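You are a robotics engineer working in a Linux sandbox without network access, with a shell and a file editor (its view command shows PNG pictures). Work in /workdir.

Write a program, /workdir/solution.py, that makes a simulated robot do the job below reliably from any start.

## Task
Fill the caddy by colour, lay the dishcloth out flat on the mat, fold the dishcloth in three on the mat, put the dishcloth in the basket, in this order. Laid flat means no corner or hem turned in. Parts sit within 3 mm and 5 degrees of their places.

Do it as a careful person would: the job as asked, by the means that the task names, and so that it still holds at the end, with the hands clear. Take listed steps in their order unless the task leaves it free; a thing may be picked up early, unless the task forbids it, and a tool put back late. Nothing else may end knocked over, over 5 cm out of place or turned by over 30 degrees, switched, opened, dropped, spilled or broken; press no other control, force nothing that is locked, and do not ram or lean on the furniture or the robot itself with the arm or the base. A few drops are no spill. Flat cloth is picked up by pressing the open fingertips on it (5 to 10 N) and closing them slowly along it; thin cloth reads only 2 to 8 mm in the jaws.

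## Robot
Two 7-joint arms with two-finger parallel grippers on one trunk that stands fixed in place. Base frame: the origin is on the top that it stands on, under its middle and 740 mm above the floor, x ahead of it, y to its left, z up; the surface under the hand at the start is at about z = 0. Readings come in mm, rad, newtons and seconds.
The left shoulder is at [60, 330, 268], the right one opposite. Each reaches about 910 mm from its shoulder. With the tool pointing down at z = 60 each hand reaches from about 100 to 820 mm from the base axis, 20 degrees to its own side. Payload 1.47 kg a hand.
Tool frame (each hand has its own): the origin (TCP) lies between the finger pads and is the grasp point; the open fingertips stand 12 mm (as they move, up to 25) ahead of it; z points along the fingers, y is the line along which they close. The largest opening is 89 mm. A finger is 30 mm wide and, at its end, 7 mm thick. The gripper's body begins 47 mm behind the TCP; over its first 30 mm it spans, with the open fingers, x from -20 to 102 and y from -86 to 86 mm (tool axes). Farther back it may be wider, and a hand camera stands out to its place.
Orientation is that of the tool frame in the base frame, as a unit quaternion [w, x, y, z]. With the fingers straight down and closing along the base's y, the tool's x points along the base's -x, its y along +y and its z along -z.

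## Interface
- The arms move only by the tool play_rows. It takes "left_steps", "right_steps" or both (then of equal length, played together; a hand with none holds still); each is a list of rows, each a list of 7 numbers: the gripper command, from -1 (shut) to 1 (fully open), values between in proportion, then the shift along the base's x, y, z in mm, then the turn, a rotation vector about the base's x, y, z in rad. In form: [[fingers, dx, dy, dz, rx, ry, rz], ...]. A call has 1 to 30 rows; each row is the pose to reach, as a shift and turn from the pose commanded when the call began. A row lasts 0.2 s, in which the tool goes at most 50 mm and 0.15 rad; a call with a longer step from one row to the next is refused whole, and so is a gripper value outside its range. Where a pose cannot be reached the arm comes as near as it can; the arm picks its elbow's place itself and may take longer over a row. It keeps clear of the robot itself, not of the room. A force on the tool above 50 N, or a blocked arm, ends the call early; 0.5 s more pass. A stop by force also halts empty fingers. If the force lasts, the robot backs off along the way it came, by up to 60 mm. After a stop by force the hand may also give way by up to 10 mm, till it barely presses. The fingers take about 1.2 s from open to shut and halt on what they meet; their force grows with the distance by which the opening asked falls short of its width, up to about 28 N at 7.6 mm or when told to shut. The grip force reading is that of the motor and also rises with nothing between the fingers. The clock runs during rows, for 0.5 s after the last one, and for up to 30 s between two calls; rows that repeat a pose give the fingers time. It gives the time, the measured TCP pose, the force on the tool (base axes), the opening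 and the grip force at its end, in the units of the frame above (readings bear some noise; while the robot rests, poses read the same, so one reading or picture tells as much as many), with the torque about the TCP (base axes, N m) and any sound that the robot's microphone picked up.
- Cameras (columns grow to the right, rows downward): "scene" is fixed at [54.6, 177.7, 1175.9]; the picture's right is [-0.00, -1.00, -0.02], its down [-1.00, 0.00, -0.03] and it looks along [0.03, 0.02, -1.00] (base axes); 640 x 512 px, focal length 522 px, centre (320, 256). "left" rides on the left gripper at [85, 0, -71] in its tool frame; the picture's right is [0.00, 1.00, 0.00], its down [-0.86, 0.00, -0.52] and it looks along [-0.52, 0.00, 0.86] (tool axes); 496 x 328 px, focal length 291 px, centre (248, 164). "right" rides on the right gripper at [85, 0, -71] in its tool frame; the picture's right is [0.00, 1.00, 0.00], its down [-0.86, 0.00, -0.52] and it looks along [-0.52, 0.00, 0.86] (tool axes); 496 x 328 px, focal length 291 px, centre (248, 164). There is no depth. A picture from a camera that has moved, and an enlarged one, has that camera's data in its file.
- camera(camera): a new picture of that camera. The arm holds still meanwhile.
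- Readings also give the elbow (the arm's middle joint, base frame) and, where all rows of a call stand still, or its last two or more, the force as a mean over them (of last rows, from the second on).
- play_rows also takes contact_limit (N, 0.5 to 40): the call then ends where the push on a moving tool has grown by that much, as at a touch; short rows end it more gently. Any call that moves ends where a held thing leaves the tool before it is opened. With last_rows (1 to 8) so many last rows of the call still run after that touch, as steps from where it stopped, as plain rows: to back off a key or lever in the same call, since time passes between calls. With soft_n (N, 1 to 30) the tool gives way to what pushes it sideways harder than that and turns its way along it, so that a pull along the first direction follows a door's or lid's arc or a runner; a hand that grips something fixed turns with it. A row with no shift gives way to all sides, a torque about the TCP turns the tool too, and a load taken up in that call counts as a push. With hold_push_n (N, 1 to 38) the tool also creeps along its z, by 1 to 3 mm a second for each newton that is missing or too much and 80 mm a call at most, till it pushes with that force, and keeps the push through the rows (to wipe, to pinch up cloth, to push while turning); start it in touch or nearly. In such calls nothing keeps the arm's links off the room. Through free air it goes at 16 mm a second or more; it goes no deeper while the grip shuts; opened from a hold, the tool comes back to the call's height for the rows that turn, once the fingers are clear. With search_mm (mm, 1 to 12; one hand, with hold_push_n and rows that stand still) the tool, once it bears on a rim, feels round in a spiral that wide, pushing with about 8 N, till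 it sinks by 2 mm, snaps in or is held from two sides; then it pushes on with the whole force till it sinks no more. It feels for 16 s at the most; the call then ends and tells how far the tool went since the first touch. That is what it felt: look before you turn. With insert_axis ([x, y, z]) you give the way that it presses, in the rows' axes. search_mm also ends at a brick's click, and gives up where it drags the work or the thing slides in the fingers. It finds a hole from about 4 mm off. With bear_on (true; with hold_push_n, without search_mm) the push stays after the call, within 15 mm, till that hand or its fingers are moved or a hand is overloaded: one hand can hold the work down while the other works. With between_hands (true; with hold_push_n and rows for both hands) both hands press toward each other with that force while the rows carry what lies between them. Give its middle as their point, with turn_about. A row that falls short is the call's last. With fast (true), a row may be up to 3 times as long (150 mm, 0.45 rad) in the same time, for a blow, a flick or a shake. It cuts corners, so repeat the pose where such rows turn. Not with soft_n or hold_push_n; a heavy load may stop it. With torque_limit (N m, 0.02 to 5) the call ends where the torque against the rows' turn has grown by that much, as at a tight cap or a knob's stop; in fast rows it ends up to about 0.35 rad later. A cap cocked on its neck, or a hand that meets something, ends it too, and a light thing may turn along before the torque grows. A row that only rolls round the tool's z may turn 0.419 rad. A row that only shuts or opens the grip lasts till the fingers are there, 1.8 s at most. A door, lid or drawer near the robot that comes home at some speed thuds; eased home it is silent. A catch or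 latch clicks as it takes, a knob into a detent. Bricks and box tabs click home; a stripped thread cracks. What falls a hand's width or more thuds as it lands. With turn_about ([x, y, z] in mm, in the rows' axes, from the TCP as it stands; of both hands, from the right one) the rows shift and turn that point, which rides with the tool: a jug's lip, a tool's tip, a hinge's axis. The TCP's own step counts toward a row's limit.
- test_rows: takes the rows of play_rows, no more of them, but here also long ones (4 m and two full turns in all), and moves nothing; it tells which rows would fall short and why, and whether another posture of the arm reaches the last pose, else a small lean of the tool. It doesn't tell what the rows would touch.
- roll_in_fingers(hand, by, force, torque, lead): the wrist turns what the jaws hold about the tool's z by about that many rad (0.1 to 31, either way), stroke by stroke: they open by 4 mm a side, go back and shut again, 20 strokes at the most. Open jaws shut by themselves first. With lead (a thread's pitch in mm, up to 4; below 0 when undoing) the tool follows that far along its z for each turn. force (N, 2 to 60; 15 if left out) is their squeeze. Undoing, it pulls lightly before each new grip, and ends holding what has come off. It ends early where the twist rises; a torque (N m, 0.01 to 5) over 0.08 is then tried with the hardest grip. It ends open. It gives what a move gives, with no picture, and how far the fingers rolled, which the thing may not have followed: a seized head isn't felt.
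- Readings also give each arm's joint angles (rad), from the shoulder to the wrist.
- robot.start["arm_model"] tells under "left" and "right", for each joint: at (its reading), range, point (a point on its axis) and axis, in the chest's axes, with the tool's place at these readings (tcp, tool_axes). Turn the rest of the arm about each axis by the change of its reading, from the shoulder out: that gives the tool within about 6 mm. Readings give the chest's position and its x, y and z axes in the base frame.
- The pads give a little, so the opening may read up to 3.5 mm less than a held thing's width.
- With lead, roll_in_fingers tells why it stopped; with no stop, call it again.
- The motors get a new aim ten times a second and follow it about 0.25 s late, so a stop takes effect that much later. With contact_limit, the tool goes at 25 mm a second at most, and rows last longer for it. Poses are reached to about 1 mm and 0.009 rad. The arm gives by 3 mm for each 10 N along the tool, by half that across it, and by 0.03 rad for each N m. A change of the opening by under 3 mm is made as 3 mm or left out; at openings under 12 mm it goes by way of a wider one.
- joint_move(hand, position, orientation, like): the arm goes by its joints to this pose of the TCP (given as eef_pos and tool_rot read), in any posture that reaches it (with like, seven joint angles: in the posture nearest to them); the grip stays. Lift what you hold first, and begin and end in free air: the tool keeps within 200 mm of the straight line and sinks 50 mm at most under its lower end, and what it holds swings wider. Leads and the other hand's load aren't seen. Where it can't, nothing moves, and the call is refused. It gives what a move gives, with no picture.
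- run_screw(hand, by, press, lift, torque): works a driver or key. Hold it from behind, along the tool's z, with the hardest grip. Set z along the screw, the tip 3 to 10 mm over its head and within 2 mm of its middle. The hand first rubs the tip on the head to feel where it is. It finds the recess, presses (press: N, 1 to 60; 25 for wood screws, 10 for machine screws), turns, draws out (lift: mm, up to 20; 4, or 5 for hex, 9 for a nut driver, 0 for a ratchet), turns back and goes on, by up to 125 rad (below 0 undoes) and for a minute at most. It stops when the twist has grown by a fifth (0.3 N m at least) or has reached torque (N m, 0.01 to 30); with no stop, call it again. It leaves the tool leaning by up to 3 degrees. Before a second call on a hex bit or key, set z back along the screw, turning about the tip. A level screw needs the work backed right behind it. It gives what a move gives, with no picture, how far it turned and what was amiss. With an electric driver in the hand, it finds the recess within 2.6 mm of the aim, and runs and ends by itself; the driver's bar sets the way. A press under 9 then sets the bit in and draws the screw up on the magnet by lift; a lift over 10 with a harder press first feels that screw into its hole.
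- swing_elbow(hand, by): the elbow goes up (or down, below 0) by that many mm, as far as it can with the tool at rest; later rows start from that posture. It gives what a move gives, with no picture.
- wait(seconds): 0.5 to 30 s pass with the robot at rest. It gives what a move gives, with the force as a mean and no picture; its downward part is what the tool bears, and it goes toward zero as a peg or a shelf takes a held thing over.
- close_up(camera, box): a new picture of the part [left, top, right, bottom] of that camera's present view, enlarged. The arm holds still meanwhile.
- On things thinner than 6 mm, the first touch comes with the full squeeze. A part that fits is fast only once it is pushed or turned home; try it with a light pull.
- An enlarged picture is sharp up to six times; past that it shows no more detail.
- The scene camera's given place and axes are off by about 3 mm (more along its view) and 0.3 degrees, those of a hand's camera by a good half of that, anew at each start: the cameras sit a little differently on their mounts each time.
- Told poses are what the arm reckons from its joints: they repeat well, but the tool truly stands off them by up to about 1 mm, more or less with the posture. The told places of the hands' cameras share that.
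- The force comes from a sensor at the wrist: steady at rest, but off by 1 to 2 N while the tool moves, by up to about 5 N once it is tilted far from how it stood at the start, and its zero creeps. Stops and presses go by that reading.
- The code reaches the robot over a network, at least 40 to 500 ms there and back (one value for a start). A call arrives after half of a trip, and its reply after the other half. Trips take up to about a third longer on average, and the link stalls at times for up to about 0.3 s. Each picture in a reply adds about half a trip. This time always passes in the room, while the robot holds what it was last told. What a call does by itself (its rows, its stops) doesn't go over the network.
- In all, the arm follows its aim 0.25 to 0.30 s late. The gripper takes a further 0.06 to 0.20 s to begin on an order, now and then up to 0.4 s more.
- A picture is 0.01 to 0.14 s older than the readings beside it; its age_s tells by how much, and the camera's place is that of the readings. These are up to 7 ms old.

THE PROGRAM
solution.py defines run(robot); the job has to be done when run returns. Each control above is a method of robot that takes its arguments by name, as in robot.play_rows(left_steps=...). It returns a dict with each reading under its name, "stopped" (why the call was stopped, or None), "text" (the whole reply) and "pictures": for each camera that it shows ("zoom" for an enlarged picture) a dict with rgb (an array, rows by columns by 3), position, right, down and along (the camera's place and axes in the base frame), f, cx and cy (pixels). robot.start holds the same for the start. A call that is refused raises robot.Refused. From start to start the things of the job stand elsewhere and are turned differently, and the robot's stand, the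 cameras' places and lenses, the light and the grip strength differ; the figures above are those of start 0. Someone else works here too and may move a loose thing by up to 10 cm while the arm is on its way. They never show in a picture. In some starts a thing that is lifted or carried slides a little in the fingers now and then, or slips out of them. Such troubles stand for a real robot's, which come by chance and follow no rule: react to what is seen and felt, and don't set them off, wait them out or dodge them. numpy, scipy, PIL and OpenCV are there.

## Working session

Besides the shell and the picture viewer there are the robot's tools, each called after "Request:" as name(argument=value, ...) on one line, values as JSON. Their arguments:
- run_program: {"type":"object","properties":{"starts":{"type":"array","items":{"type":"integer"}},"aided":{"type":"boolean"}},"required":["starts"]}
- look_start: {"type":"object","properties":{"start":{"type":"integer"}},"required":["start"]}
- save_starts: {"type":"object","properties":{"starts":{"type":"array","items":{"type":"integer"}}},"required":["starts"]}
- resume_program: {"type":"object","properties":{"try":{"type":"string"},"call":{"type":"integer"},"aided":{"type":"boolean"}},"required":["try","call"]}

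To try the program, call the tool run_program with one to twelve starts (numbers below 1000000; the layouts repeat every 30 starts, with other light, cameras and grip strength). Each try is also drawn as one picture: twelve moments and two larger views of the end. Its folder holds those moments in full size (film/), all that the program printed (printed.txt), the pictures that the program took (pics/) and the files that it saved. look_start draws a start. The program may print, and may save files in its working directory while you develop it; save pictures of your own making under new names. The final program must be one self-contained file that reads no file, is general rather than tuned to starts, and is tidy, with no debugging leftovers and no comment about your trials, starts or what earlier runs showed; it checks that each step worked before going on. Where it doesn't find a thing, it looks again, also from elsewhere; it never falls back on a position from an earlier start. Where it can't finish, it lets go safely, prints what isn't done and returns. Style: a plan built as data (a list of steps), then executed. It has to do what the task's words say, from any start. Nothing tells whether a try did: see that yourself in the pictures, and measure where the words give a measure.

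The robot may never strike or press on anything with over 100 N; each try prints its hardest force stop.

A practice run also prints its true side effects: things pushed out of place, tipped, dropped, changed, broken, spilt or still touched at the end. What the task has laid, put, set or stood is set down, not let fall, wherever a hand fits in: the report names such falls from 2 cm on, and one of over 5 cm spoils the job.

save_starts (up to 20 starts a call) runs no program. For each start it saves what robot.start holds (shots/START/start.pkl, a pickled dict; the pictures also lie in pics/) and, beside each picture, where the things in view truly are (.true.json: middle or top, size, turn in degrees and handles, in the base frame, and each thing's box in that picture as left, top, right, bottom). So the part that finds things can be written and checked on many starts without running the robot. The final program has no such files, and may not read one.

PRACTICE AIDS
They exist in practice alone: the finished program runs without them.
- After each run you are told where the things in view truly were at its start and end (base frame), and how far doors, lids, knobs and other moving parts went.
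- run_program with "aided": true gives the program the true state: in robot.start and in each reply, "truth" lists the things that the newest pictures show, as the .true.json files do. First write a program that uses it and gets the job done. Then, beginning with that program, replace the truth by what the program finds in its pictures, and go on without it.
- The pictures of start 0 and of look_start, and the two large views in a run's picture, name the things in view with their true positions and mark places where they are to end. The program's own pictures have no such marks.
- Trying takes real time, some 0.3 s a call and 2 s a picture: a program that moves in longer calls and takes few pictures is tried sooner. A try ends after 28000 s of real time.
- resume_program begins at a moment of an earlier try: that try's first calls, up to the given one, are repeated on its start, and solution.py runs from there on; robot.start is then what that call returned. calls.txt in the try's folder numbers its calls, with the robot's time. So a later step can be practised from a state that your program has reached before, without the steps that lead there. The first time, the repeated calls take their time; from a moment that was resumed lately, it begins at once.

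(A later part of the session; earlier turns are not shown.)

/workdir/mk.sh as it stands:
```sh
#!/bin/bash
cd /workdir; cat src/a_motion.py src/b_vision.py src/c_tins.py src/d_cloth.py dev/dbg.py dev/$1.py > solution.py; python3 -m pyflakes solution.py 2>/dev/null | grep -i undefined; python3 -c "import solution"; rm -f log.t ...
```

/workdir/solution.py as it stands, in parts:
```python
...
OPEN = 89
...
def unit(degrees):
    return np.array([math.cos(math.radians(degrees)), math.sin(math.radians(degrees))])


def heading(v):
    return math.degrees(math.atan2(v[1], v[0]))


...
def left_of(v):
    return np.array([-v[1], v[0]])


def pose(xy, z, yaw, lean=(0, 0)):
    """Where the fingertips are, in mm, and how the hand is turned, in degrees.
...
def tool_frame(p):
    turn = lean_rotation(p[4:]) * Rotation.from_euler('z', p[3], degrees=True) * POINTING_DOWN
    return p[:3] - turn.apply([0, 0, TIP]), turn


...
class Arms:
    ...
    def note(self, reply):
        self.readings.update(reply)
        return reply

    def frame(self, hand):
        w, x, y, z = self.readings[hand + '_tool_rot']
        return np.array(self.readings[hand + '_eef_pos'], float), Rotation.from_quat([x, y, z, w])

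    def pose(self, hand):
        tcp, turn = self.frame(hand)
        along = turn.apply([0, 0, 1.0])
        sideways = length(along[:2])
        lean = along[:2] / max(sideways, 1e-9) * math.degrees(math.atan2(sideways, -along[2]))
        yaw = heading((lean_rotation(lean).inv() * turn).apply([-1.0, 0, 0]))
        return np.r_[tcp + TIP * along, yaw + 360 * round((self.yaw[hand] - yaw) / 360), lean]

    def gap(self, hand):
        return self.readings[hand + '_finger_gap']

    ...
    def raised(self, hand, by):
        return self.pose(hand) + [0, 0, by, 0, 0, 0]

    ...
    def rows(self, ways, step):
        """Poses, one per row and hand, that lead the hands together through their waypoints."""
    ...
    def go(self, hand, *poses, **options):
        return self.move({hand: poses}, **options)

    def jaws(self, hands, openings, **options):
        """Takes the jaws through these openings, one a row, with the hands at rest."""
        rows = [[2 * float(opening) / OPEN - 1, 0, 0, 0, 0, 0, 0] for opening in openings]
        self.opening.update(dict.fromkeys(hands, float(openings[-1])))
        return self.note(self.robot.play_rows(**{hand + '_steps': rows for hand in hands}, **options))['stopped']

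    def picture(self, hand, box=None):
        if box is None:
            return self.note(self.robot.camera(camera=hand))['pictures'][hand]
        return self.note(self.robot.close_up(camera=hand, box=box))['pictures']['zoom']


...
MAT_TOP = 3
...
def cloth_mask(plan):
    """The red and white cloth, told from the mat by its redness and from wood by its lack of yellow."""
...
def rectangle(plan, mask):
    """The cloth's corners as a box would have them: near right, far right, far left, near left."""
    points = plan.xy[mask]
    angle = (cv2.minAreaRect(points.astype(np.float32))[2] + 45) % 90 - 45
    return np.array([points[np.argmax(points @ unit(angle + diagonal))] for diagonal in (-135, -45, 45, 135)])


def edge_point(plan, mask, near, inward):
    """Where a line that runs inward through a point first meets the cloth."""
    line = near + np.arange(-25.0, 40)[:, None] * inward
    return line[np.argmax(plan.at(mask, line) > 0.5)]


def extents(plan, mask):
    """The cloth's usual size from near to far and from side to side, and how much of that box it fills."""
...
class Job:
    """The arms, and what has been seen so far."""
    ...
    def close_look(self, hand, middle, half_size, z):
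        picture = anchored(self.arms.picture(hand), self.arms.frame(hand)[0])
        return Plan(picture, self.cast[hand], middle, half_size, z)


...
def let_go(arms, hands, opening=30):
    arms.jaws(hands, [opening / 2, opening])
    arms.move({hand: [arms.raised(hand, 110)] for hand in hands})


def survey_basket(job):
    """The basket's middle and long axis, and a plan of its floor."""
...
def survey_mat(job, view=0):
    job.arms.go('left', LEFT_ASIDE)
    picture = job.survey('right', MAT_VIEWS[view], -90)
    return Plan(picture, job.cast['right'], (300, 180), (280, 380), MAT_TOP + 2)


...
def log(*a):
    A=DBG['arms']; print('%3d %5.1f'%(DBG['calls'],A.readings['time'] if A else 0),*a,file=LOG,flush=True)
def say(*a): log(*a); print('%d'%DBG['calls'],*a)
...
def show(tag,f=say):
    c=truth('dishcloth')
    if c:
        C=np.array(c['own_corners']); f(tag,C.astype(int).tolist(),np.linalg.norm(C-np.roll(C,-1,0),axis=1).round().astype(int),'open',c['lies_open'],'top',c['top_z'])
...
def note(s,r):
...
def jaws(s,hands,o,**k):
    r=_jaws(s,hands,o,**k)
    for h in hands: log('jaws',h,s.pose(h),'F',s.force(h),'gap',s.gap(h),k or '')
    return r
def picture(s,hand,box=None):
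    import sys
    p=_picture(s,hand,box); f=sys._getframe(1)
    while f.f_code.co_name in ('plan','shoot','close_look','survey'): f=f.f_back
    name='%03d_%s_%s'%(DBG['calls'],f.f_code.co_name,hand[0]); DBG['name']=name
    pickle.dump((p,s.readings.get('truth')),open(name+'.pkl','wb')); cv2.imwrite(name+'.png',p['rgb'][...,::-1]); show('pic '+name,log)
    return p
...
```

```bash
cd /workdir; cat src/c_tins.py; cat dev/r1.py dev/r2.py; cat dev/tile.py; ls runs/030_start0 runs/030_start0/pics runs/030_start0/film; cat runs/030_start0/log.txt
```

```text
# ---------------------------------------------------------------- the job

class Setback(Exception):
    """A step did not go as planned and has to be begun anew."""


class Job:
    """The arms, and what has been seen so far."""

    def __init__(self, robot):
        self.arms = Arms(robot)
        self.cast = {}
        self.mat = None

    def survey(self, hand, xy, yaw, height=540):
        """A picture from straight above xy; it has to show a part of the mat."""
        self.arms.go(hand, view_pose(xy, height, yaw), opening=OPEN)
        picture = self.arms.picture(hand)
        self.cast[hand] = colour_cast(picture)
        return picture

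    def close_look(self, hand, middle, half_size, z):
        picture = anchored(self.arms.picture(hand), self.arms.frame(hand)[0])
        return Plan(picture, self.cast[hand], middle, half_size, z)


# ---------------------------------------------------------------- the caddy

TIN_VIEWS = [((280, -160), -270), ((340, -90), -255), ((240, -90), -275), ((320, -220), -245)]
RIGHT_ASIDE = pose((400, -480), 350, -60)
HOLE_FLOOR = 6
TIN_GRIP = 27                 # fingertips above the foot of a held tin
TIN_OPENING = 62
OVER_TINS = 120
LOOK_FROM = 90                # fingertips above what is looked at closely


class Tin:
    """A tin, standing or lying along an axis, and the hole that has its colour."""

    def __init__(self, hole, label, colour, place, axis):
        self.hole, self.label, self.colour, self.place, self.axis = hole, label, colour, place, axis

    def is_home(self):
        return self.axis is None and length(self.place - self.hole) < 10


def survey_caddy(job):
    job.arms.go('right', RIGHT_ASIDE)
    for xy, yaw in TIN_VIEWS:
        picture = job.survey('left', xy, yaw)
        tops, lids, lying = (Plan(picture, job.cast['left'], (260, -130), (260, 290), z) for z in (CADDY_TOP, TIN_HEIGHT, TIN_RADIUS))
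        tins = []
        for hole, label, colour in find_slots(tops):
            place = find_tin(lids, colour)
            found = find_fallen_tin(lying, colour, label) if place is None else (place, None)
            tins += [Tin(hole, label, colour, *found)] if found else []
        if len(tins) == 5:
            return tins
    raise Setback('the caddy and its five tins are not all in sight')


def hover(arms, xy, z, yaw):
    arms.go('left', pose((max(xy[0], 130), xy[1]), z, yaw), opening=TIN_OPENING)


def holds_tin(arms):
    return abs(arms.gap('left') - 2 * TIN_RADIUS + 1) < 4


def lower_and_let_go(arms, place, lowest):
    """Lowers the left hand until what it holds bears on something, opens it and lifts it clear."""
    arms.go('left', np.r_[place, lowest, arms.pose('left')[3:]], contact_limit=4)
    arms.jaws(['left'], [TIN_OPENING - 6])
    arms.go('left', arms.raised('left', max(20, OVER_TINS - arms.pose('left')[2])))


def stand_up(job, tin, others):
    """Takes a lying tin by its sides and stands it on the mat."""
    arms = job.arms
    yaw = heading(tin.axis) + 180
    yaw += best_yaw('left', [(tin.place, yaw)], -180, 360)
    hover(arms, tin.place - 25 * tin.axis, TIN_HEIGHT + LOOK_FROM, yaw)
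    found = find_fallen_tin(job.close_look('left', tin.place, 110, TIN_RADIUS), tin.colour, tin.label)
    if not found:
        raise Setback('a lying tin is no longer where it was')
    grip, yaw = found[0] + 12 * found[1], heading(found[1]) + 180
    yaw += best_yaw('left', [(grip, yaw)], arms.yaw['left'], 360)
    arms.go('left', pose(grip, 130, yaw), pose(grip, 90, yaw))
    arms.go('left', pose(grip, -3, yaw), contact_limit=4)
    arms.go('left', arms.raised('left', 4))
    arms.jaws(['left'], [0])
    spots = [job.mat[0] + [x, 60] for x in (240, 170, 310)]
    spot = max(spots, key=lambda spot: min(130, *(length(spot - other) for other in others)))
    side = heading(spot - ARM_BASE['left']) - 270
    if not holds_tin(arms) or arms.go('left', arms.raised('left', 85), pose(spot, 90, side), pose(spot, 75, side, -82 * unit(side))):
        arms.jaws(['left'], [TIN_OPENING])
        arms.go('left', pose(arms.pose('left')[:2], 160, arms.yaw['left']))
        raise Setback('a lying tin was not held')
    lower_and_let_go(arms, spot, 30)
    arms.go('left', pose(spot, 200, side))
    tin.place, tin.axis = spot + 22 * unit(side), None


def grip_yaw(tin, others):
    """A yaw at which the fingers come down clear of the other tins."""
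    def room(yaw):
        fingers = [tin + side * 42 * unit(yaw + 90) for side in (-1, 1)]
        return min([length(finger - other) for finger in fingers for other in others] + [44])
    return max((-180, -205, -155, -230, -130, -270), key=room)


def grip_tin(job, tin, others):
    """Closes the left hand on a standing tin; returns where its middle is, ahead of the fingers."""
    arms = job.arms
    for _ in range(5):
        yaw = grip_yaw(tin.place, others)
        hover(arms, tin.place, TIN_HEIGHT + LOOK_FROM, yaw)
        expected, tin.place = tin.place, find_tin(job.close_look('left', tin.place, 130, TIN_HEIGHT - 3), tin.colour)
        if tin.place is None:
            raise Setback('a tin is no longer where it was')
        if length(tin.place - expected) > 15:
            continue
        arms.go('left', pose(tin.place, TIN_HEIGHT + 20, yaw))
        again = find_tin(job.close_look('left', tin.place, 130, TIN_HEIGHT - 2), tin.colour)
        if again is not None and length(again - tin.place) > 6:
            tin.place = again
            continue
        blocked = arms.go('left', pose(tin.place, TIN_GRIP, yaw), contact_limit=4)
        if blocked and arms.pose('left')[2] < CADDY_TOP + 5:
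            blocked = arms.go('left', arms.raised('left', 4))
        if not blocked:
            arms.jaws(['left'], [0])
            if holds_tin(arms):
                return (tin.place - arms.pose('left')[:2]) @ unit(yaw)
            arms.jaws(['left'], [TIN_OPENING])
        arms.go('left', arms.raised('left', OVER_TINS - arms.pose('left')[2]))
    raise Setback('a tin could not be gripped')


def tin_route(start, goal, yaw, others):
    """Poses, from the present one on, that lead a held tin just over the caddy's top and round the others."""
    corners = way_round(start[:2], goal, others, 57)
    z = start[2] + (CADDY_TOP + 8 if corners else TIN_HEIGHT + 20)
    route = [start, pose(start[:2], z, start[3])]
    for corner in corners or [goal]:
        legs = math.ceil(length(corner - route[-1][:2]) / 80)
        route += list(np.linspace(route[-1], pose(corner, z, yaw), legs + 1)[1:])
    return route


def take_tin_back(arms, route):
    """Goes back along a route, a little higher, and stands the held tin where it was."""
    arms.go('left', arms.raised('left', 10), *(p + [0, 0, 10, 0, 0, 0] for p in route[:0:-1]), step=20)
    lower_and_let_go(arms, route[0][:2], route[0][2] - 4)


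def put_tin_home(job, tin, others, row):
    arms = job.arms
    yaw = heading(row) - 180
    hover(arms, tin.hole, CADDY_TOP + LOOK_FROM + 20, yaw)
    hole = centre_outline(job.close_look('left', tin.hole, 50, CADDY_TOP), tin.hole, circle(HOLE_RADIUS), 12)
    aim = hole - grip_tin(job, tin, others) * unit(yaw)
    route, gripped = tin_route(arms.pose('left'), aim, yaw, others), arms.picture('left')
    for i, station in enumerate(route[1:], 1):
        stopped = arms.go('left', station, contact_limit=4)
        if not holds_tin(arms):
            arms.jaws(['left'], [TIN_OPENING])
            arms.go('left', arms.raised('left', 90))
            raise Setback('a tin slipped out of the fingers')
        if stopped or i + 1 < len(route) and has_slid(gripped, arms.picture('left')):
            take_tin_back(arms, route[:i])
            raise Setback('a tin slid in the fingers')
    arms.go('left', pose(aim, route[0][2] - 4, yaw), contact_limit=4)
    is_high = lambda: arms.pose('left')[2] > route[0][2] + CADDY_TOP - 8
    if is_high() and holds_tin(arms) and not has_slid(gripped, arms.picture('left')):
        arms.jaws(['left'], [0, 0], hold_push_n=8, search_mm=5)
        DEV(job,'searched',hole) #DEV
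        if is_high():
            take_tin_back(arms, route)
            raise Setback('a tin did not go into its hole')
    arms.jaws(['left'], [46, TIN_OPENING - 6])
    arms.go('left', arms.raised('left', OVER_TINS - arms.pose('left')[2]))
    tin.place = hole


def fill_caddy(job):
    tins = survey_caddy(job)
    others = lambda tin: [other.place for other in tins if other is not tin]
    for tin in tins:
        if tin.axis is not None:
            stand_up(job, tin, others(tin))
    row = (tins[-1].hole - tins[0].hole) / (4 * HOLE_PITCH)
    for tin in tins:
        if not tin.is_home():
            put_tin_home(job, tin, others(tin), row)


def caddy_is_full(job):
    return all(tin.is_home() for tin in survey_caddy(job))
def DEV(job,tag,hole):
    a=job.arms; p=a.pose('left')
    T=[t for t in a.readings['truth'] if ' tin' in t['name']]
    t=min(T,key=lambda t:length(np.array(t['centre'][:2])-p[:2]))
    c=truth('tea caddy'); k=round((hole[0]-c['centre'][0])/58); H=np.array(c['centre'][:2])+[58*k,-12]
    if tag=='aim': DBG.setdefault('e',[]).append((np.array(t['centre'][:2])-H).astype(int).tolist())
    else: say(tag,p[:2]-hole,p[2].round())
@guarded
def run(robot):
    job=Job(robot); job.mat=np.array([[90,-70],[470,430.]])
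    for i in range(6):
        try:
            fill_caddy(job)
            if caddy_is_full(job): break
        except Setback as e: say(e)
    say(DBG.get('e'),'tries',i+1)
def DEV(job,tag,hole):
    if tag!='aim': say(tag)
def tins(job):
    for i in range(6):
        try:
            fill_caddy(job)
            if caddy_is_full(job): return
        except Setback as e: say(e)
@guarded
def run(robot):
    job=Job(robot); job.mat=np.array([[90,-70],[470,430.]]); v=which(robot)
    tins(job)
    goal=[(230,-110),(190,-60),(280,-110),(230,-20)][v%4]
    take_out(job,np.array(goal,float),-80)
    survey_mat(job); show(str(goal))
import sys,cv2,numpy as np,os
def tile(files,cols=2,scale=1.0,out='dev/t.png'):
    ims=[]
    for f in files:
        im=cv2.imread(f) if isinstance(f,str) else f
        im=cv2.resize(im,None,fx=scale,fy=scale,interpolation=cv2.INTER_CUBIC if scale>1 else cv2.INTER_AREA)
        if isinstance(f,str): cv2.putText(im,os.path.basename(f)[:-4],(3,14),0,0.5,(0,255,255),1)
        ims.append(im)
    h=max(i.shape[0] for i in ims); w=max(i.shape[1] for i in ims)
    rows=-(-len(ims)//cols)
    M=np.zeros((rows*h,cols*w,3),np.uint8)
    for k,i in enumerate(ims):
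        M[(k//cols)*h:(k//cols)*h+i.shape[0],(k%cols)*w:(k%cols)*w+i.shape[1]]=i
    cv2.imwrite(out,M)
if __name__=='__main__':
    tile(sys.argv[3:],int(sys.argv[1]),float(sys.argv[2]))
runs/030_start0:
003_survey_basket_l.pkl
003_survey_basket_l.png
005_pinch_corner_l.pkl
005_pinch_corner_l.png
017_survey_mat_r.pkl
017_survey_mat_r.png
019_pinch_corner_r.pkl
019_pinch_corner_r.png
028_pinch_corner_l.pkl
028_pinch_corner_l.png
030_pinch_corner_l.pkl
030_pinch_corner_l.png
045_survey_mat_r.pkl
045_survey_mat_r.png
066_survey_mat_r.pkl
066_survey_mat_r.png
069_survey_basket_l.pkl
069_survey_basket_l.png
072_put_in_basket_l.pkl
072_put_in_basket_l.png
079_put_in_basket_l.pkl
079_put_in_basket_l.png
081_put_in_basket_l.pkl
081_put_in_basket_l.png
083_put_in_basket_l.pkl
083_put_in_basket_l.png
089_survey_basket_l.pkl
089_survey_basket_l.png
calls.txt
film
film.png
log.txt
pics
printed.txt
solution.py

runs/030_start0/film:
00_0s.png
01_13s.png
02_33s.png
03_45s.png
04_64s.png
05_77s.png
06_100s.png
07_114s.png
08_142s.png
09_163s.png
10_195s.png
11_209s.png

runs/030_start0/pics:
000_left.json
000_left.png
000_right.json
000_right.png
000_scene.json
000_scene.png
004_left.json
004_left.png
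006_left.json
006_left.png
022_right.json
022_right.png
025_right.json
025_right.png
037_left.json
037_left.png
039_left.json
039_left.png
059_right.json
059_right.png
087_right.json
087_right.png
091_left.json
091_left.png
095_left.json
095_left.png
103_left.json
103_left.png
105_left.json
105_left.png
108_left.json
108_left.png
115_left.json
115_left.png
  1   4.0 move right [ 399.9 -478.9  349.9  -60.1   -0.1   -0.1] F [0.  0.1 0. ] gap 88.9
  2   5.9 move left [252.9 591.  393.8  -0.1 -30.9  -0.1] F [0.7 0.3 0. ] gap 88.9
  3   5.9 pic 003_survey_basket_l [[164, 529, 9], [412, 515, 13], [444, 644, 9], [193, 675, 9]] [248 133 253 149] open 0.32 top 54.0
  4   8.7 move left [393.8 529.6 150.2  -9.8  -0.2   0.2] F [0.1 0.1 0.3] gap 41.6
  5   8.7 pic 005_pinch_corner_l [[164, 529, 9], [412, 515, 13], [444, 644, 9], [193, 675, 9]] [248 133 253 149] open 0.32 top 54.0
  5   8.7 corner [408. 510.] [413. 513.] -30.3210777824246
  6  10.2 move left [402.9 520.8  65.5 -30.4   0.   -0.4] F [ 0.  -0.2 -0.6] gap 41.6
  7  12.8 move left [402.9 521.6  19.7 -30.3  -0.1   0. ] F [ 0.  -0.1  0.2] gap 41.6
  8  14.2 jaws left [402.5 521.7   9.4 -30.3  -0.1   0.1] F [ 0.  -0.9  2.5] gap 41.6 {'hold_push_n': 7}
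  9  18.0 jaws left [405.  524.2  10.1 -30.4   0.5   0.9] F [1.6 2.5 6.6] gap 2.1 {'hold_push_n': 7}
 10  19.5 move left [402.3 521.2  17.3 -30.4   0.1   0.3] F [ 0.   0.2 -0.2] gap 1.8
 11  20.3 move left [403.  521.9  23.8 -30.3   0.2   0.4] F [0.1 0.  0.1] gap 1.8
 12  25.7 move left [196.9 -66.3   7.1 -80.2  -0.3  -0.2] F [0.  0.7 0.2] gap 1.8
 13  27.4 jaws left [197.  -66.3   7.1 -80.2  -0.3  -0.2] F [-0.1  0.1  0. ] gap 29.7 
 14  28.7 move left [197.4 -66.2 117.8 -80.2  -0.2  -0.3] F [-0.1 -0.1  0. ] gap 29.7
 15  32.5 move left [ 380.4  560.9  219.8 -140.     0.2    0.3] F [ 0.   0.1 -0.1] gap 29.7
 16  37.0 move right [320.7 155.8 413.1 -89.8   0.1  31.2] F [ 0.2 -0.3  0. ] gap 88.9
 17  37.0 pic 017_survey_mat_r [[238, 331, 5], [201, -74, 11], [357, 140, 4], [233, 412, 4]] [407 265 299  81] open 0.46 top 42.0
 17  37.0 out [[238, 331, 5], [201, -74, 11], [357, 140, 4], [233, 412, 4]] [407 265 299  81] open 0.46 top 42.0
 18  39.9 move right [328.5 147.3 151.4 -65.7   0.2  -0.1] F [-0.1  0.   0. ] gap 45.8
 19  39.9 pic 019_pinch_corner_r [[238, 331, 5], [201, -74, 11], [357, 140, 4], [233, 412, 4]] [407 265 299  81] open 0.46 top 42.0
 19  39.9 corner [353. 138.] [356. 137.] 121.724913883294
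 20  41.4 move right [333.9 138.5  60.7 -58.6  -0.1   0.1] F [ 0.4 -0.3  0.3] gap 45.8
 21  43.9 move right [334.  138.4  14.3 -58.   -0.3   0. ] F [-0.1  0.1 -0.2] gap 45.8
 22  45.3 jaws right [334.1 138.7   3.2 -58.   -0.3   0. ] F [ 0.4 -0.3  1.9] gap 45.8 {'hold_push_n': 7}
 23  49.4 jaws right [333.4 139.7   4.1 -58.2   0.    0. ] F [-1.9 -1.2  7.8] gap 2.4 {'hold_push_n': 7}
 24  50.8 move right [333.8 138.5  12.  -58.2  -0.1  -0.1] F [ 0.1 -0.1 -0.1] gap 2.4
 25  51.6 move right [333.7 138.3  18.6 -58.2  -0.1  -0.1] F [ 0.1  0.2 -0.4] gap 2.4
 26  55.3 move right [546.6 -65.9  59.6 -56.6   0.1  -0.1] F [-0.3  0.  -0.2] gap 2.4
 27  58.8 move left [ 353.2  190.8  150.1 -236.5   -0.2   -0.1] F [-0.1  0.4  0.2] gap 45.5
 28  58.8 pic 028_pinch_corner_l [[351, 299, 7], [303, -104, 1], [553, -75, 59], [439, 302, 4]] [406 258 398  88] open 0.67 top 72.0
 28  58.8 corner [358.8 216. ] [440. 301.] 113.49722361286703
 29  60.4 move left [ 432.3  278.8  149.6 -246.4    0.1    0.2] F [ 0.2  0.3 -0.2] gap 45.5
 30  60.4 pic 030_pinch_corner_l [[351, 299, 7], [303, -104, 1], [553, -75, 59], [439, 302, 4]] [406 258 398  88] open 0.67 top 72.0
 30  60.4 corner [440. 301.] [439. 301.] 112.20424660486881
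 31  61.9 move left [ 430.3  283.4   61.3 -247.8   -0.1    0.1] F [0.1 0.3 0.2] gap 45.5
 32  64.4 move left [ 430.7  283.3   14.  -247.8   -0.1    0.1] F [0.1 0.2 0.2] gap 45.5
 33  65.9 jaws left [ 431.1  283.5    3.1 -247.8   -0.1    0.1] F [-0.3  0.4  0.8] gap 45.8 {'hold_push_n': 7}
 34  69.7 jaws left [ 430.7  282.8    3.9 -248.    -0.1   -0.1] F [-2.8 -1.1  7.1] gap 2.4 {'hold_push_n': 7}
 35  71.2 move left [ 430.7  283.7   13.8 -248.     0.1   -0.1] F [0.  0.1 0. ] gap 2.4
 36  72.0 move left [ 431.   284.    20.  -248.     0.1   -0.1] F [-0.1  0.2  0. ] gap 2.4
 37  74.0 move left [ 431.1  283.8   80.1 -248.     0.1   -0.1] F [ 0.   0.  -0.1] gap 2.4
 37  74.0 move right [547.2 -65.5 119.6 -56.6   0.1  -0.1] F [ 0.1  0.4 -0.5] gap 2.4
 38  76.8 move left [ 445.5  348.3  329.4 -269.6   -0.1   -0.2] F [-0.1 -0.1 -0.1] gap 2.4
 38  76.8 move right [445.8  -9.4 329.6 -89.7  -0.2  -0. ] F [0.3 0.  0.1] gap 2.4
 39  79.2 STOP stopped in row 9 (right hand): the force on the tool changed by as much as was asked; the commanded pose now l
 39  79.2 move right [445.5 -36.6 329.6 -89.7  -0.2   0.1] F [-0.2  2.1  0. ] gap 2.4
 39  79.2 span 375.1588097946043
 40  85.4 move left [ 192.4  358.3   24.  -270.1  -25.    -5. ] F [0.8 0.1 0.2] gap 2.4
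 40  85.4 move right [193.7 -18.5  23.9 -90.    0.1   0.1] F [-0.1  0.1 -0.2] gap 2.4
 41  87.7 jaws left [ 192.5  358.3   23.9 -270.1  -25.    -5. ] F [0.4 0.1 0.1] gap 59.5 
 41  87.7 jaws right [193.9 -18.4  23.8 -90.1   0.    0.2] F [ 0.3 -0.1  0. ] gap 59.5 
 42  89.0 move left [ 192.6  358.7  134.2 -270.3  -35.6   -7.6] F [0.6 0.4 0.2] gap 59.5
 42  89.0 move right [192.5 -18.2 134.9 -90.1   0.3   0.2] F [0.6 0.  0. ] gap 59.5
 43  93.6 move left [ 380.6  559.7  219.4 -139.6    0.    -0.1] F [0. 0. 0.] gap 59.1
 44  96.0 move right [320.7 157.9 414.2 -90.    0.   31. ] F [ 0.3 -0.1  0.2] gap 88.5
 45  96.0 pic 045_survey_mat_r [[449, 390, 11], [457, -29, 5], [177, -35, 18], [166, 373, 18]] [419 280 408 284] open 1.0 top 18.0
 45  96.0 laid ([292, 297, 301, 408, 414, 419], np.float64(0.98))
 46  99.9 move right [ 172.7  115.   199.7 -178.6    0.1   -0.1] F [0. 0. 0.] gap 46.5
 47 102.4 move left [ 424.1  241.7  130.1 -178.7   -0.1   -0.2] F [-0.1  0.   0.3] gap 46.5
 47 102.4 move right [ 169.7  234.8  129.6 -178.5    0.1    0. ] F [0.1 0.  0.1] gap 46.5
 48 103.5 STOP stopped in row 2 (left hand): the arm was blocked (arm near the other arm); the commanded pose is now the meas
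 48 103.5 move left [ 423.7  242.    90.1 -178.6   -0.5   -0.1] F [-0.2  0.  -0.3] gap 46.5
 48 103.5 move right [ 168.9  232.9   87.9 -178.5   -0.1   -0.6] F [-0.8 -0.4 -0.7] gap 46.5
 49 107.1 STOP stopped in row 2 (left hand): the arm was blocked (arm near the other arm); the commanded pose is now the meas
 49 107.1 move left [ 426.2  241.6   32.  -178.6    0.    -0.2] F [-0.3  0.2  0. ] gap 46.5
 49 107.1 move right [ 170.2  235.5   32.8 -178.5    0.1    0.1] F [ 0.  -0.2 -0.4] gap 46.5
 50 108.5 jaws left [ 426.   241.6   20.2 -178.6   -0.1   -0.1] F [-0.1  0.1  0.2] gap 46.5 {'hold_push_n': 7}
 50 108.5 jaws right [ 170.8  235.2   20.8 -178.5    0.1    0. ] F [ 0.3 -0.1 -0.2] gap 46.5 {'hold_push_n': 7}
 51 112.6 jaws left [ 426.5  241.7    3.7 -178.6    0.1   -0.1] F [-4.2  1.   9.6] gap 0.0 {'hold_push_n': 7}
 51 112.6 jaws right [ 170.4  235.6    4.  -178.5    0.    -0.1] F [-1.3 -4.8  8.7] gap 0.0 {'hold_push_n': 7}
 52 114.0 move left [ 425.7  241.5   12.4 -178.6    0.    -0.2] F [ 0.  -0.1  0.1] gap 0.0
 52 114.0 move right [ 170.4  235.3   11.3 -178.5    0.1    0. ] F [ 0.4  0.  -0.2] gap 0.0
 53 114.8 move left [ 425.5  241.7   18.7 -178.6    0.    -0.2] F [0.1 0.1 0.2] gap 0.0
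 53 114.8 move right [ 169.8  235.2   17.5 -178.5    0.     0. ] F [ 0.  -0.2  0. ] gap 0.0
 53 114.8 ridge 46 0.0 0.0
 54 116.2 move left [ 424.7  241.3   61.  -178.6    0.1    0.1] F [0.  0.2 0.1] gap 40.2
 54 116.2 move right [ 170.9  235.4   61.  -178.5    0.1    0. ] F [0.2 0.3 0. ] gap 51.4
 55 118.9 move left [ 424.7  241.7   13.4 -178.6    0.1    0.1] F [0.  0.2 0.1] gap 52.1
 55 118.9 move right [ 171.1  234.7   13.6 -178.6    0.1    0. ] F [0.1 0.  0.2] gap 51.4
 56 120.3 jaws left [ 424.8  241.4    2.5 -178.6    0.1    0.1] F [0.1 0.3 0.5] gap 52.1 {'hold_push_n': 7}
 56 120.3 jaws right [ 171.2  235.     2.6 -178.7    0.2    0. ] F [ 0.1 -0.9  1.1] gap 51.4 {'hold_push_n': 7}
 57 134.4 jaws left [ 426.7  241.1    4.2 -178.5    0.2   -0.3] F [-0.3  0.7  7.2] gap 2.4 {'hold_push_n': 7}
 57 134.4 jaws right [ 171.7  236.4    4.4 -179.    -0.1    0.3] F [-0.4  1.2  5.8] gap 2.4 {'hold_push_n': 7}
 58 135.8 move left [ 425.1  242.2   12.8 -178.6   -0.1   -0.2] F [-0.1 -0.2  0.1] gap 2.4
 58 135.8 move right [ 170.1  231.7    8.6 -178.9   -0.1   -0.5] F [ 0.4  0.  -0.1] gap 2.4
 58 135.8 SHORT right [ 171.7  236.4   16.4 -179.    -0.1    0.3] [ 170.1  231.7    8.6 -178.9   -0.1   -0.5]
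 59 136.5 STOP stopped in row 1 (left hand): the arm was blocked (upper arm on the other arm); the commanded pose is now the 
 59 136.5 move left [ 425.1  242.1   12.8 -178.6   -0.1   -0.2] F [-0.2  0.1  0.2] gap 2.4
 59 136.5 move right [ 170.2  231.7    8.5 -178.9   -0.1   -0.5] F [0.6 0.  0. ] gap 2.4
 59 136.5 ridge 52 2.4 2.4
 60 142.2 move left [ 431.1   -1.9   14.  -178.5    0.2    0. ] F [-0.1  0.4  0.6] gap 2.4
 60 142.2 move right [ 175.6   -8.2   14.5 -178.7   -0.2   -0. ] F [ 0.1 -0.9  2.5] gap 2.4
 61 143.8 jaws left [ 431.2   -1.7   13.8 -178.5    0.2    0. ] F [0.  0.1 0.3] gap 29.7 
 61 143.8 jaws right [ 175.4   -8.3   14.3 -178.6   -0.2   -0. ] F [ 0.4  0.  -0.1] gap 29.7 
 62 145.1 move left [ 430.5   -1.5  123.6 -178.5    0.2    0. ] F [-0.1  0.1  0.1] gap 29.7
 62 145.1 move right [ 176.    -8.2  124.6 -178.7   -0.1    0.1] F [ 0.1  0.1 -0.4] gap 29.7
 63 146.9 move right [ 279.6 -161.8  249.9 -149.6   -7.3   -5.7] F [0.  0.2 0. ] gap 29.7
 64 150.9 move left [ 379.8  559.3  220.  -140.4   -0.2   -0.1] F [-0.1  0.1  0.2] gap 29.7
 65 153.8 move right [319.1 157.3 413.8 -89.9   0.1  30.8] F [0.3 0.  0.4] gap 88.5
 66 153.8 pic 066_survey_mat_r [[452, 134, 10], [458, -9, 5], [168, -24, 6], [167, 106, 30]] [143 290 132 287] open 0.36 top 30.0
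 66 153.8 folded [[452, 134, 10], [458, -9, 5], [168, -24, 6], [167, 106, 30]] [143 290 132 287] open 0.36 top 30.0
 66 153.8 ([192, 303, 306, 133, 143, 154], np.float64(0.35))
 67 157.0 move right [ 401.  -300.7  350.   -90.1   -0.2    0.4] F [ 0.2 -0.1  0.3] gap 88.5
 68 162.6 move left [253.2 590.1 393.8   0.1 -30.7   0.1] F [0.5 0.5 0.3] gap 88.5
 69 162.6 pic 069_survey_basket_l [[452, 134, 10], [458, -9, 5], [168, -24, 6], [167, 106, 30]] [143 290 132 287] open 0.36 top 30.0
 70 169.3 move left [ 400.4  300.2  250.1 -179.5    0.2    0.1] F [-0.2  0.2  0.3] gap 88.5
 71 172.8 move left [ 179.1   39.3  149.7 -266.6   -0.5    1.3] F [0.  0.1 0.2] gap 46.5
 72 172.8 pic 072_put_in_basket_l [[452, 134, 10], [458, -9, 5], [168, -24, 6], [167, 106, 30]] [143 290 132 287] open 0.36 top 30.0
 73 174.0 move left [ 169.1   39.1   64.7 -266.2    3.9    0.3] F [-0.1  0.3  0.1] gap 46.5
 74 176.6 move left [ 169.5   38.    16.7 -266.2    3.9    0.3] F [-0.4  0.   0.2] gap 46.5
 75 178.0 jaws left [ 170.4   38.1    6.  -266.1    3.8    0.2] F [-0.3 -0.1  0.3] gap 46.5 {'hold_push_n': 7}
 76 181.3 jaws left [ 171.4   36.5    6.  -266.1    4.     0.1] F [1.  1.8 7.8] gap 10.8 {'hold_push_n': 7}
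 77 182.7 move left [ 170.1   38.3   14.9 -266.1    3.7    0.3] F [0.2 0.  0. ] gap 10.1
 78 183.5 move left [ 170.3   38.    21.  -266.1    3.7    0.3] F [-0.1  0.3 -0.2] gap 10.1
 78 183.5 packet (38, 8, 4) 10.1
 79 183.5 pic 079_put_in_basket_l [[434, 139, 10], [458, -9, 5], [170, -24, 12], [166, 103, 43]] [150 288 131 272] open 0.37 top 43.0
 80 187.7 move left [ 353.6   51.   339.9 -266.5    0.2   -0.1] F [-0.2  0.1 -0.1] gap 10.1
 81 187.7 pic 081_put_in_basket_l [[388, 104, 65], [449, -2, 5], [347, -8, 43], [340, 111, 332]] [136 109 313 271] open 0.15 top 353.0
 81 187.7 hang [[388, 104, 65], [449, -2, 5], [347, -8, 43], [340, 111, 332]] [136 109 313 271] open 0.15 top 353.0
 82 195.0 WALL left -10 [ 173.9  590.6  370.4 -280.    -2.8   -8.2]
 82 195.0 STOP stopped in row 28 (left hand): the arm was blocked (upper arm on something outside); the commanded pose is now
 82 195.0 move left [ 173.9  590.6  370.4 -280.    -2.8   -8.2] F [ 0.2  0.1 -0.3] gap 10.1
 83 195.0 pic 083_put_in_basket_l [[157, 605, 89], [246, 436, 1], [150, 635, 72], [181, 651, 352]] [210 232 282 268] open 0.18 top 385.0
 84 196.3 WALL left -15 [ 172.4  592.   359.3 -279.9   -2.8   -7.5]
 84 196.3 STOP stopped in row 3 (left hand): the arm was blocked (upper arm on something outside); the commanded pose is now 
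 84 196.3 move left [ 172.4  592.   359.3 -279.9   -2.8   -7.5] F [ 0.1  0.1 -0.1] gap 10.1
 85 198.0 WALL left -14 [ 172.3  592.   359.8 -280.    -2.9   -7.5]
 85 198.0 jaws left [ 172.3  592.   359.8 -280.    -2.9   -7.5] F [0.1 0.  0.2] gap 30.1 
 86 199.2 move left [ 172.4  591.4  470.2 -279.9   -2.8   -7.4] F [0.  0.2 0. ] gap 30.1
 88 208.7 move left [253.4 590.6 393.3   0.  -30.7   0.1] F [0.5 0.3 0.1] gap 88.5
 89 208.7 pic 089_survey_basket_l [[153, 610, 9], [243, 440, 1], [137, 626, 9], [175, 713, 47]] [193 214 102 112] open 0.27 top 76.0
 89 208.7 ([46, 148, 177, 86, 197, 277], np.float64(0.27))
```

View /workdir/runs/030_start0/film.png

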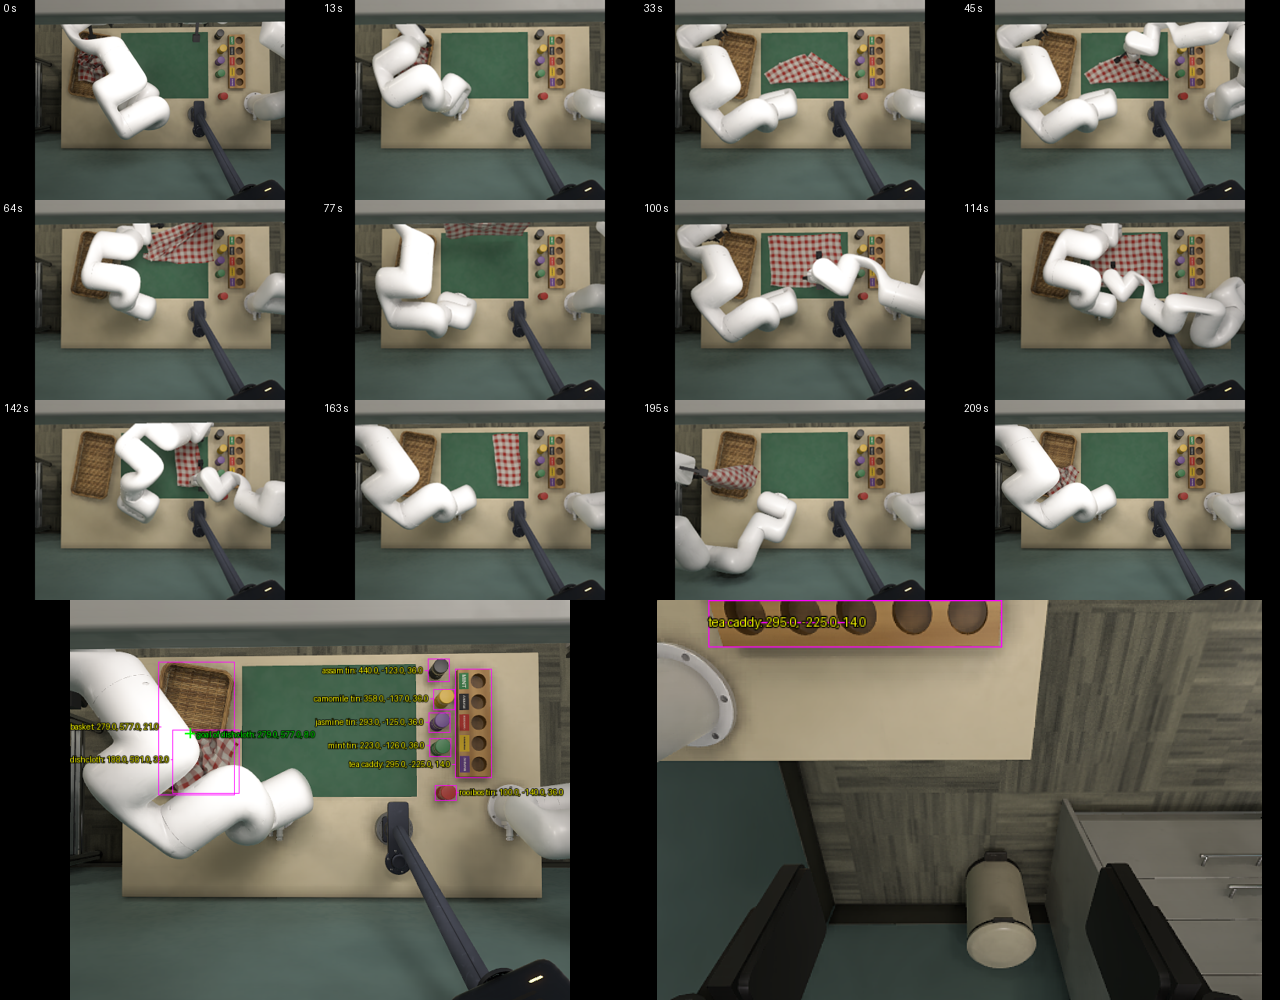

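```bash
cd /workdir; R=runs/030_start0; python3 dev/tile.py 3 1.0 $R/045*.png $R/066*.png $R/072*.png $R/079*.png $R/081*.png $R/083*.png $R/003*.png $R/017*.png $R/089*.png
```

```text
(no output)
```

View /workdir/dev/t.png

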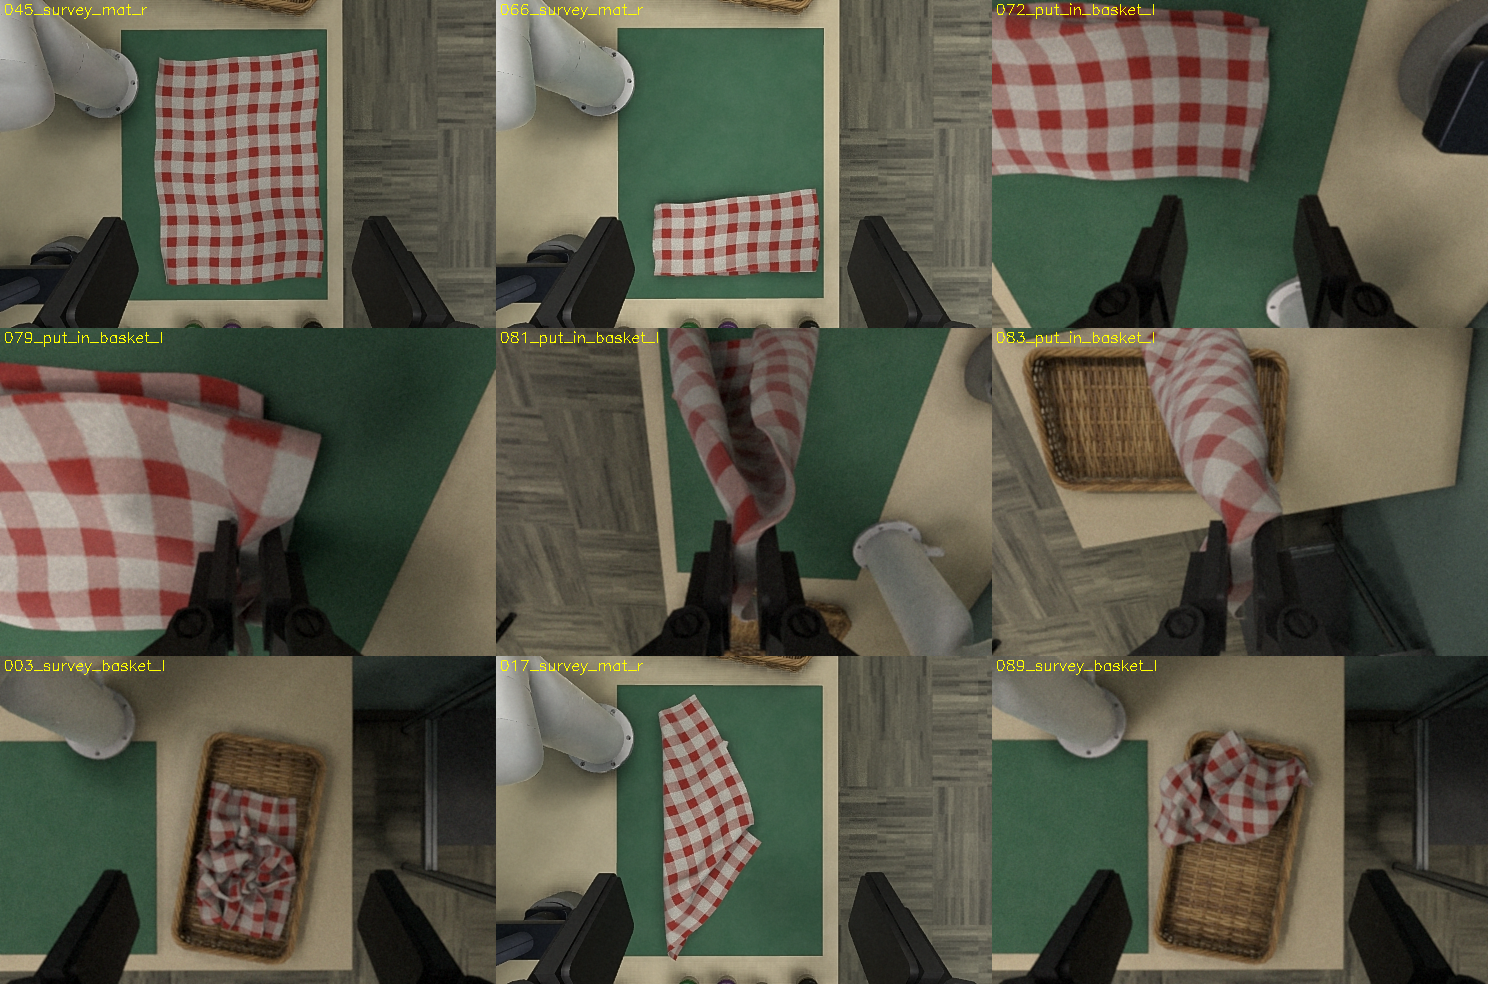

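```bash
cd /workdir; stat -c '%y %n' runs/030_start0/solution.py runs/030_start0/film.png runs/030_start0/003*.pkl runs/030_start0/089*.pkl runs/028_start0/003*.pkl runs/028_start0/film.png; sed -n '60,70p;84,92p' runs/030_start0/calls.txt | cut -c1-150; grep -n "ridge\|STOP\|folded\|move right" runs/030_start2/log.txt | tail -22 | cut -c1-170
cat > dev/x4.py <<'EOF'
import os, fcntl
def ticket():
    with open('/workdir/dev/ticket','r+') as f:
        fcntl.flock(f,fcntl.LOCK_EX); n=int(f.read() or 0); f.seek(0); f.write(str(n+1)); f.truncate()
    return n
def dims(plan):
    m=cloth_mask(plan); a,b=extents(plan,m); return [int(q) for q in (a.min(),np.median(a),a.max(),b.min(),np.median(b),b.max())],round(m.sum()/126000,2)
def close_along(arms,hand,inward,opening,shift,tilt0,tilt1,force,n=10):
    p0=arms.pose(hand); tcp,turn=arms.frame(hand); rows=[]
    for s in np.linspace(0,1,n+1)[1:]:
        o=opening*(1-s); t=min(tilt1,tilt0*(opening+7)/(o+7))
        p=p0+np.r_[shift*s*inward,0,0,(t-tilt0)*inward]
        q,r=tool_frame(p); rows.append([2*o/OPEN-1,*(q-tcp).tolist(),*(r*turn.inv()).as_rotvec().tolist()])
    arms.opening[hand]=0
    arms.note(arms.robot.play_rows(**{hand+'_steps':rows},hold_push_n=force)); log('closed',arms.pose(hand),arms.force(hand),arms.gap(hand))
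@guarded
def run(robot):
    job=Job(robot); job.mat=np.array([[93,-66],[466,426.]]); arms=job.arms
    try: v=ticket()
    except Exception as e: say(repr(e)); v=0
    plan=survey_mat(job); mask=cloth_mask(plan)
    near_right, far_right, far_left, near_left = rectangle(plan, mask)
    out = unit(heading(far_right + far_left - near_right - near_left))
    arms.go('right', pose((400, -300), 350, -90))
    middle, axis, _ = survey_basket(job)
    arms.go('left', pose((400, 300), 250, -180))
    # share from left, depth, outside, shift, tilt0, tilt1, force
    V=[(0.13,38,8,0,3,3,7),(0.5,42,4,20,4,14,7),(0.5,42,2,0,8,8,7),(0.5,42,4,0,5,16,10),('side',36,6,0,0,0,7)]
    share,depth,outside,shift,t0,t1,force=V[v%len(V)]; say('variant',V[v%len(V)])
    if share=='side':
        inward=-left_of(out); end=near_left+18*out; yaw=heading(out)-180
    else:
        inward=out; end=near_left+share*(near_right-near_left); yaw=heading(out)-270
    arms.go('left', pose(end + 25 * out, 150, yaw), opening=depth + outside)
    plan = job.close_look('left', end, 150, MAT_TOP + 4)
    end = edge_point(plan, cloth_mask(plan), end, inward)
    p=pose(end + (depth - outside) / 2 * inward, MAT_TOP + 6, yaw, t0 * inward)
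    arms.go('left',p+[0,0,50,0,0,0]); arms.go('left',p+[0,0,8,0,0,0],contact_limit=4)
    arms.jaws(['left'],[depth+outside]*4,hold_push_n=force); arms.picture('left')
    close_along(arms,'left',inward,depth+outside,shift,t0,t1,force); arms.picture('left')
    arms.go('left',arms.raised('left',12),rest=3); arms.go('left',arms.raised('left',6)); say('gap',arms.gap('left'))
    arms.go('left', pose(end + 30 * out, 80, yaw)); arms.picture('left')
    arms.go('left', pose(end + 50 * out, 120, yaw), pose(end + 200 * out, 350, yaw), step=25)
    arms.picture('left'); show('hang')
    yaw += heading(axis) - heading(out)
    arms.go('left', pose((420, 350), 380, yaw), pose(middle + 145 * axis, 380, yaw), step=25)
    arms.picture('left'); show('over')
    arms.go('left', *(pose(middle + x * axis, z, yaw) for x, z in ((145, 290), (115, 255), (-90, 60), (-125, 25))), step=15)
    arms.picture('left'); let_go(arms, ['left'],40)
    plan=survey_basket(job)[2]; show('end'); say(dims(plan),middle,heading(axis))
EOF
echo -n 0 > dev/ticket; chmod 666 dev/ticket; ./mk.sh x4
```

```text
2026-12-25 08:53:40.766209813 +0000 runs/030_start0/solution.py
1970-01-01 00:00:00.000000000 +0000 runs/030_start0/film.png
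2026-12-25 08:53:55.672578301 +0000 runs/030_start0/003_survey_basket_l.pkl
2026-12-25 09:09:28.125161297 +0000 runs/030_start0/089_survey_basket_l.pkl
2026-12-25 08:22:35.675322877 +0000 runs/028_start0/003_survey_basket_l.pkl
1970-01-01 00:00:00.000000000 +0000 runs/028_start0/film.png
60 142.2 s play_rows
61 143.8 s play_rows
62 145.1 s play_rows
63 146.9 s play_rows
64 150.9 s play_rows
65 153.8 s play_rows
66 153.9 s camera
67 157.0 s play_rows
68 162.6 s play_rows
69 162.7 s camera
70 169.3 s play_rows
84 196.3 s play_rows
85 198.0 s play_rows
86 199.2 s play_rows
87 205.9 s play_rows
88 208.7 s play_rows
89 208.8 s camera
44: 37  85.8 move right [546.5 -65.7 120.2 -54.3  -0.1  -0.1] F [-0.1  0.8 -0.2] gap 2.3
46: 38  88.8 move right [445.6 -16.3 329.9 -89.8   0.3   0.2] F [ 0.2  0.3 -0.4] gap 2.3
47: 39  91.1 STOP stopped in row 7 (right hand): the force on the tool changed by as much as was asked; the commanded pose now l
48: 39  91.1 move right [445.8 -37.  329.6 -89.7   0.2   0.2] F [-0.2  2.1 -0.2] gap 2.3
51: 40  97.3 move right [193.1 -22.1  24.2 -90.1  -0.1  -0.1] F [ 0.3  0.4 -0.4] gap 2.3
55: 42 101.1 move right [192.7 -22.5 134.7 -90.2  -0.1   0.1] F [ 0.2  0.1 -0.1] gap 60.5
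57: 44 108.6 move right [320.5 157.3 413.8 -90.    0.1  30.7] F [-0.1  0.1 -0.3] gap 88.8
60: 46 113.2 move right [ 177.   120.6  200.1 -177.9    0.3   -0.2] F [-0.2  0.3 -0.2] gap 56.1
62: 47 115.6 move right [ 172.3  240.7  129.  -177.9   -0.2   -0.1] F [-0.4  0.2 -0.2] gap 56.1
64: 48 117.0 move right [ 173.1  240.5   61.8 -178.1    0.2    0.2] F [-0.1  0.7  0. ] gap 56.1
66: 49 119.8 move right [ 173.2  240.3   13.6 -178.2   -0.2   -0.1] F [-0.2  0.5 -0.1] gap 56.1
72: 52 136.6 move right [ 173.1  241.2   11.6 -178.4   -0.1    0.1] F [ 0.3  0.2 -0.5] gap 2.3
74: 53 137.7 move right [ 172.9  240.9   17.5 -178.4   -0.1    0.1] F [ 0.3  0.2 -0.1] gap 2.3
75: 53 137.7 ridge 56 2.3 2.3
77: 54 143.3 move right [ 181.7    4.5   14.  -177.9    0.2   -0.1] F [-0.1  0.3 -0.1] gap 2.3
81: 56 147.5 move right [ 180.9    3.9  124.4 -177.9    0.3   -0.1] F [ 0.   0.  -0.5] gap 29.6
82: 57 149.5 move right [ 286.3 -155.3  249.3 -150.3   -6.2   -4.8] F [-0.5  0.3 -0.5] gap 29.6
84: 59 156.5 move right [319.9 157.3 414.6 -89.7  -0.3  31.1] F [ 0.2  0.5 -0.3] gap 88.8
86: 60 156.5 folded [[469, 135, 4], [457, 1, 4], [164, -13, 5], [180, 136, 26]] [135 293 151 290] open 0.37 top 26.0
88: 61 160.9 move right [ 400.6 -299.4  349.3  -90.     0.1    0.1] F [-0.1  0.5  0. ] gap 88.4
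133:    raise Setback('the folded cloth could not be pinched through')
134:<run_path>.Setback: the folded cloth could not be pinched through
```

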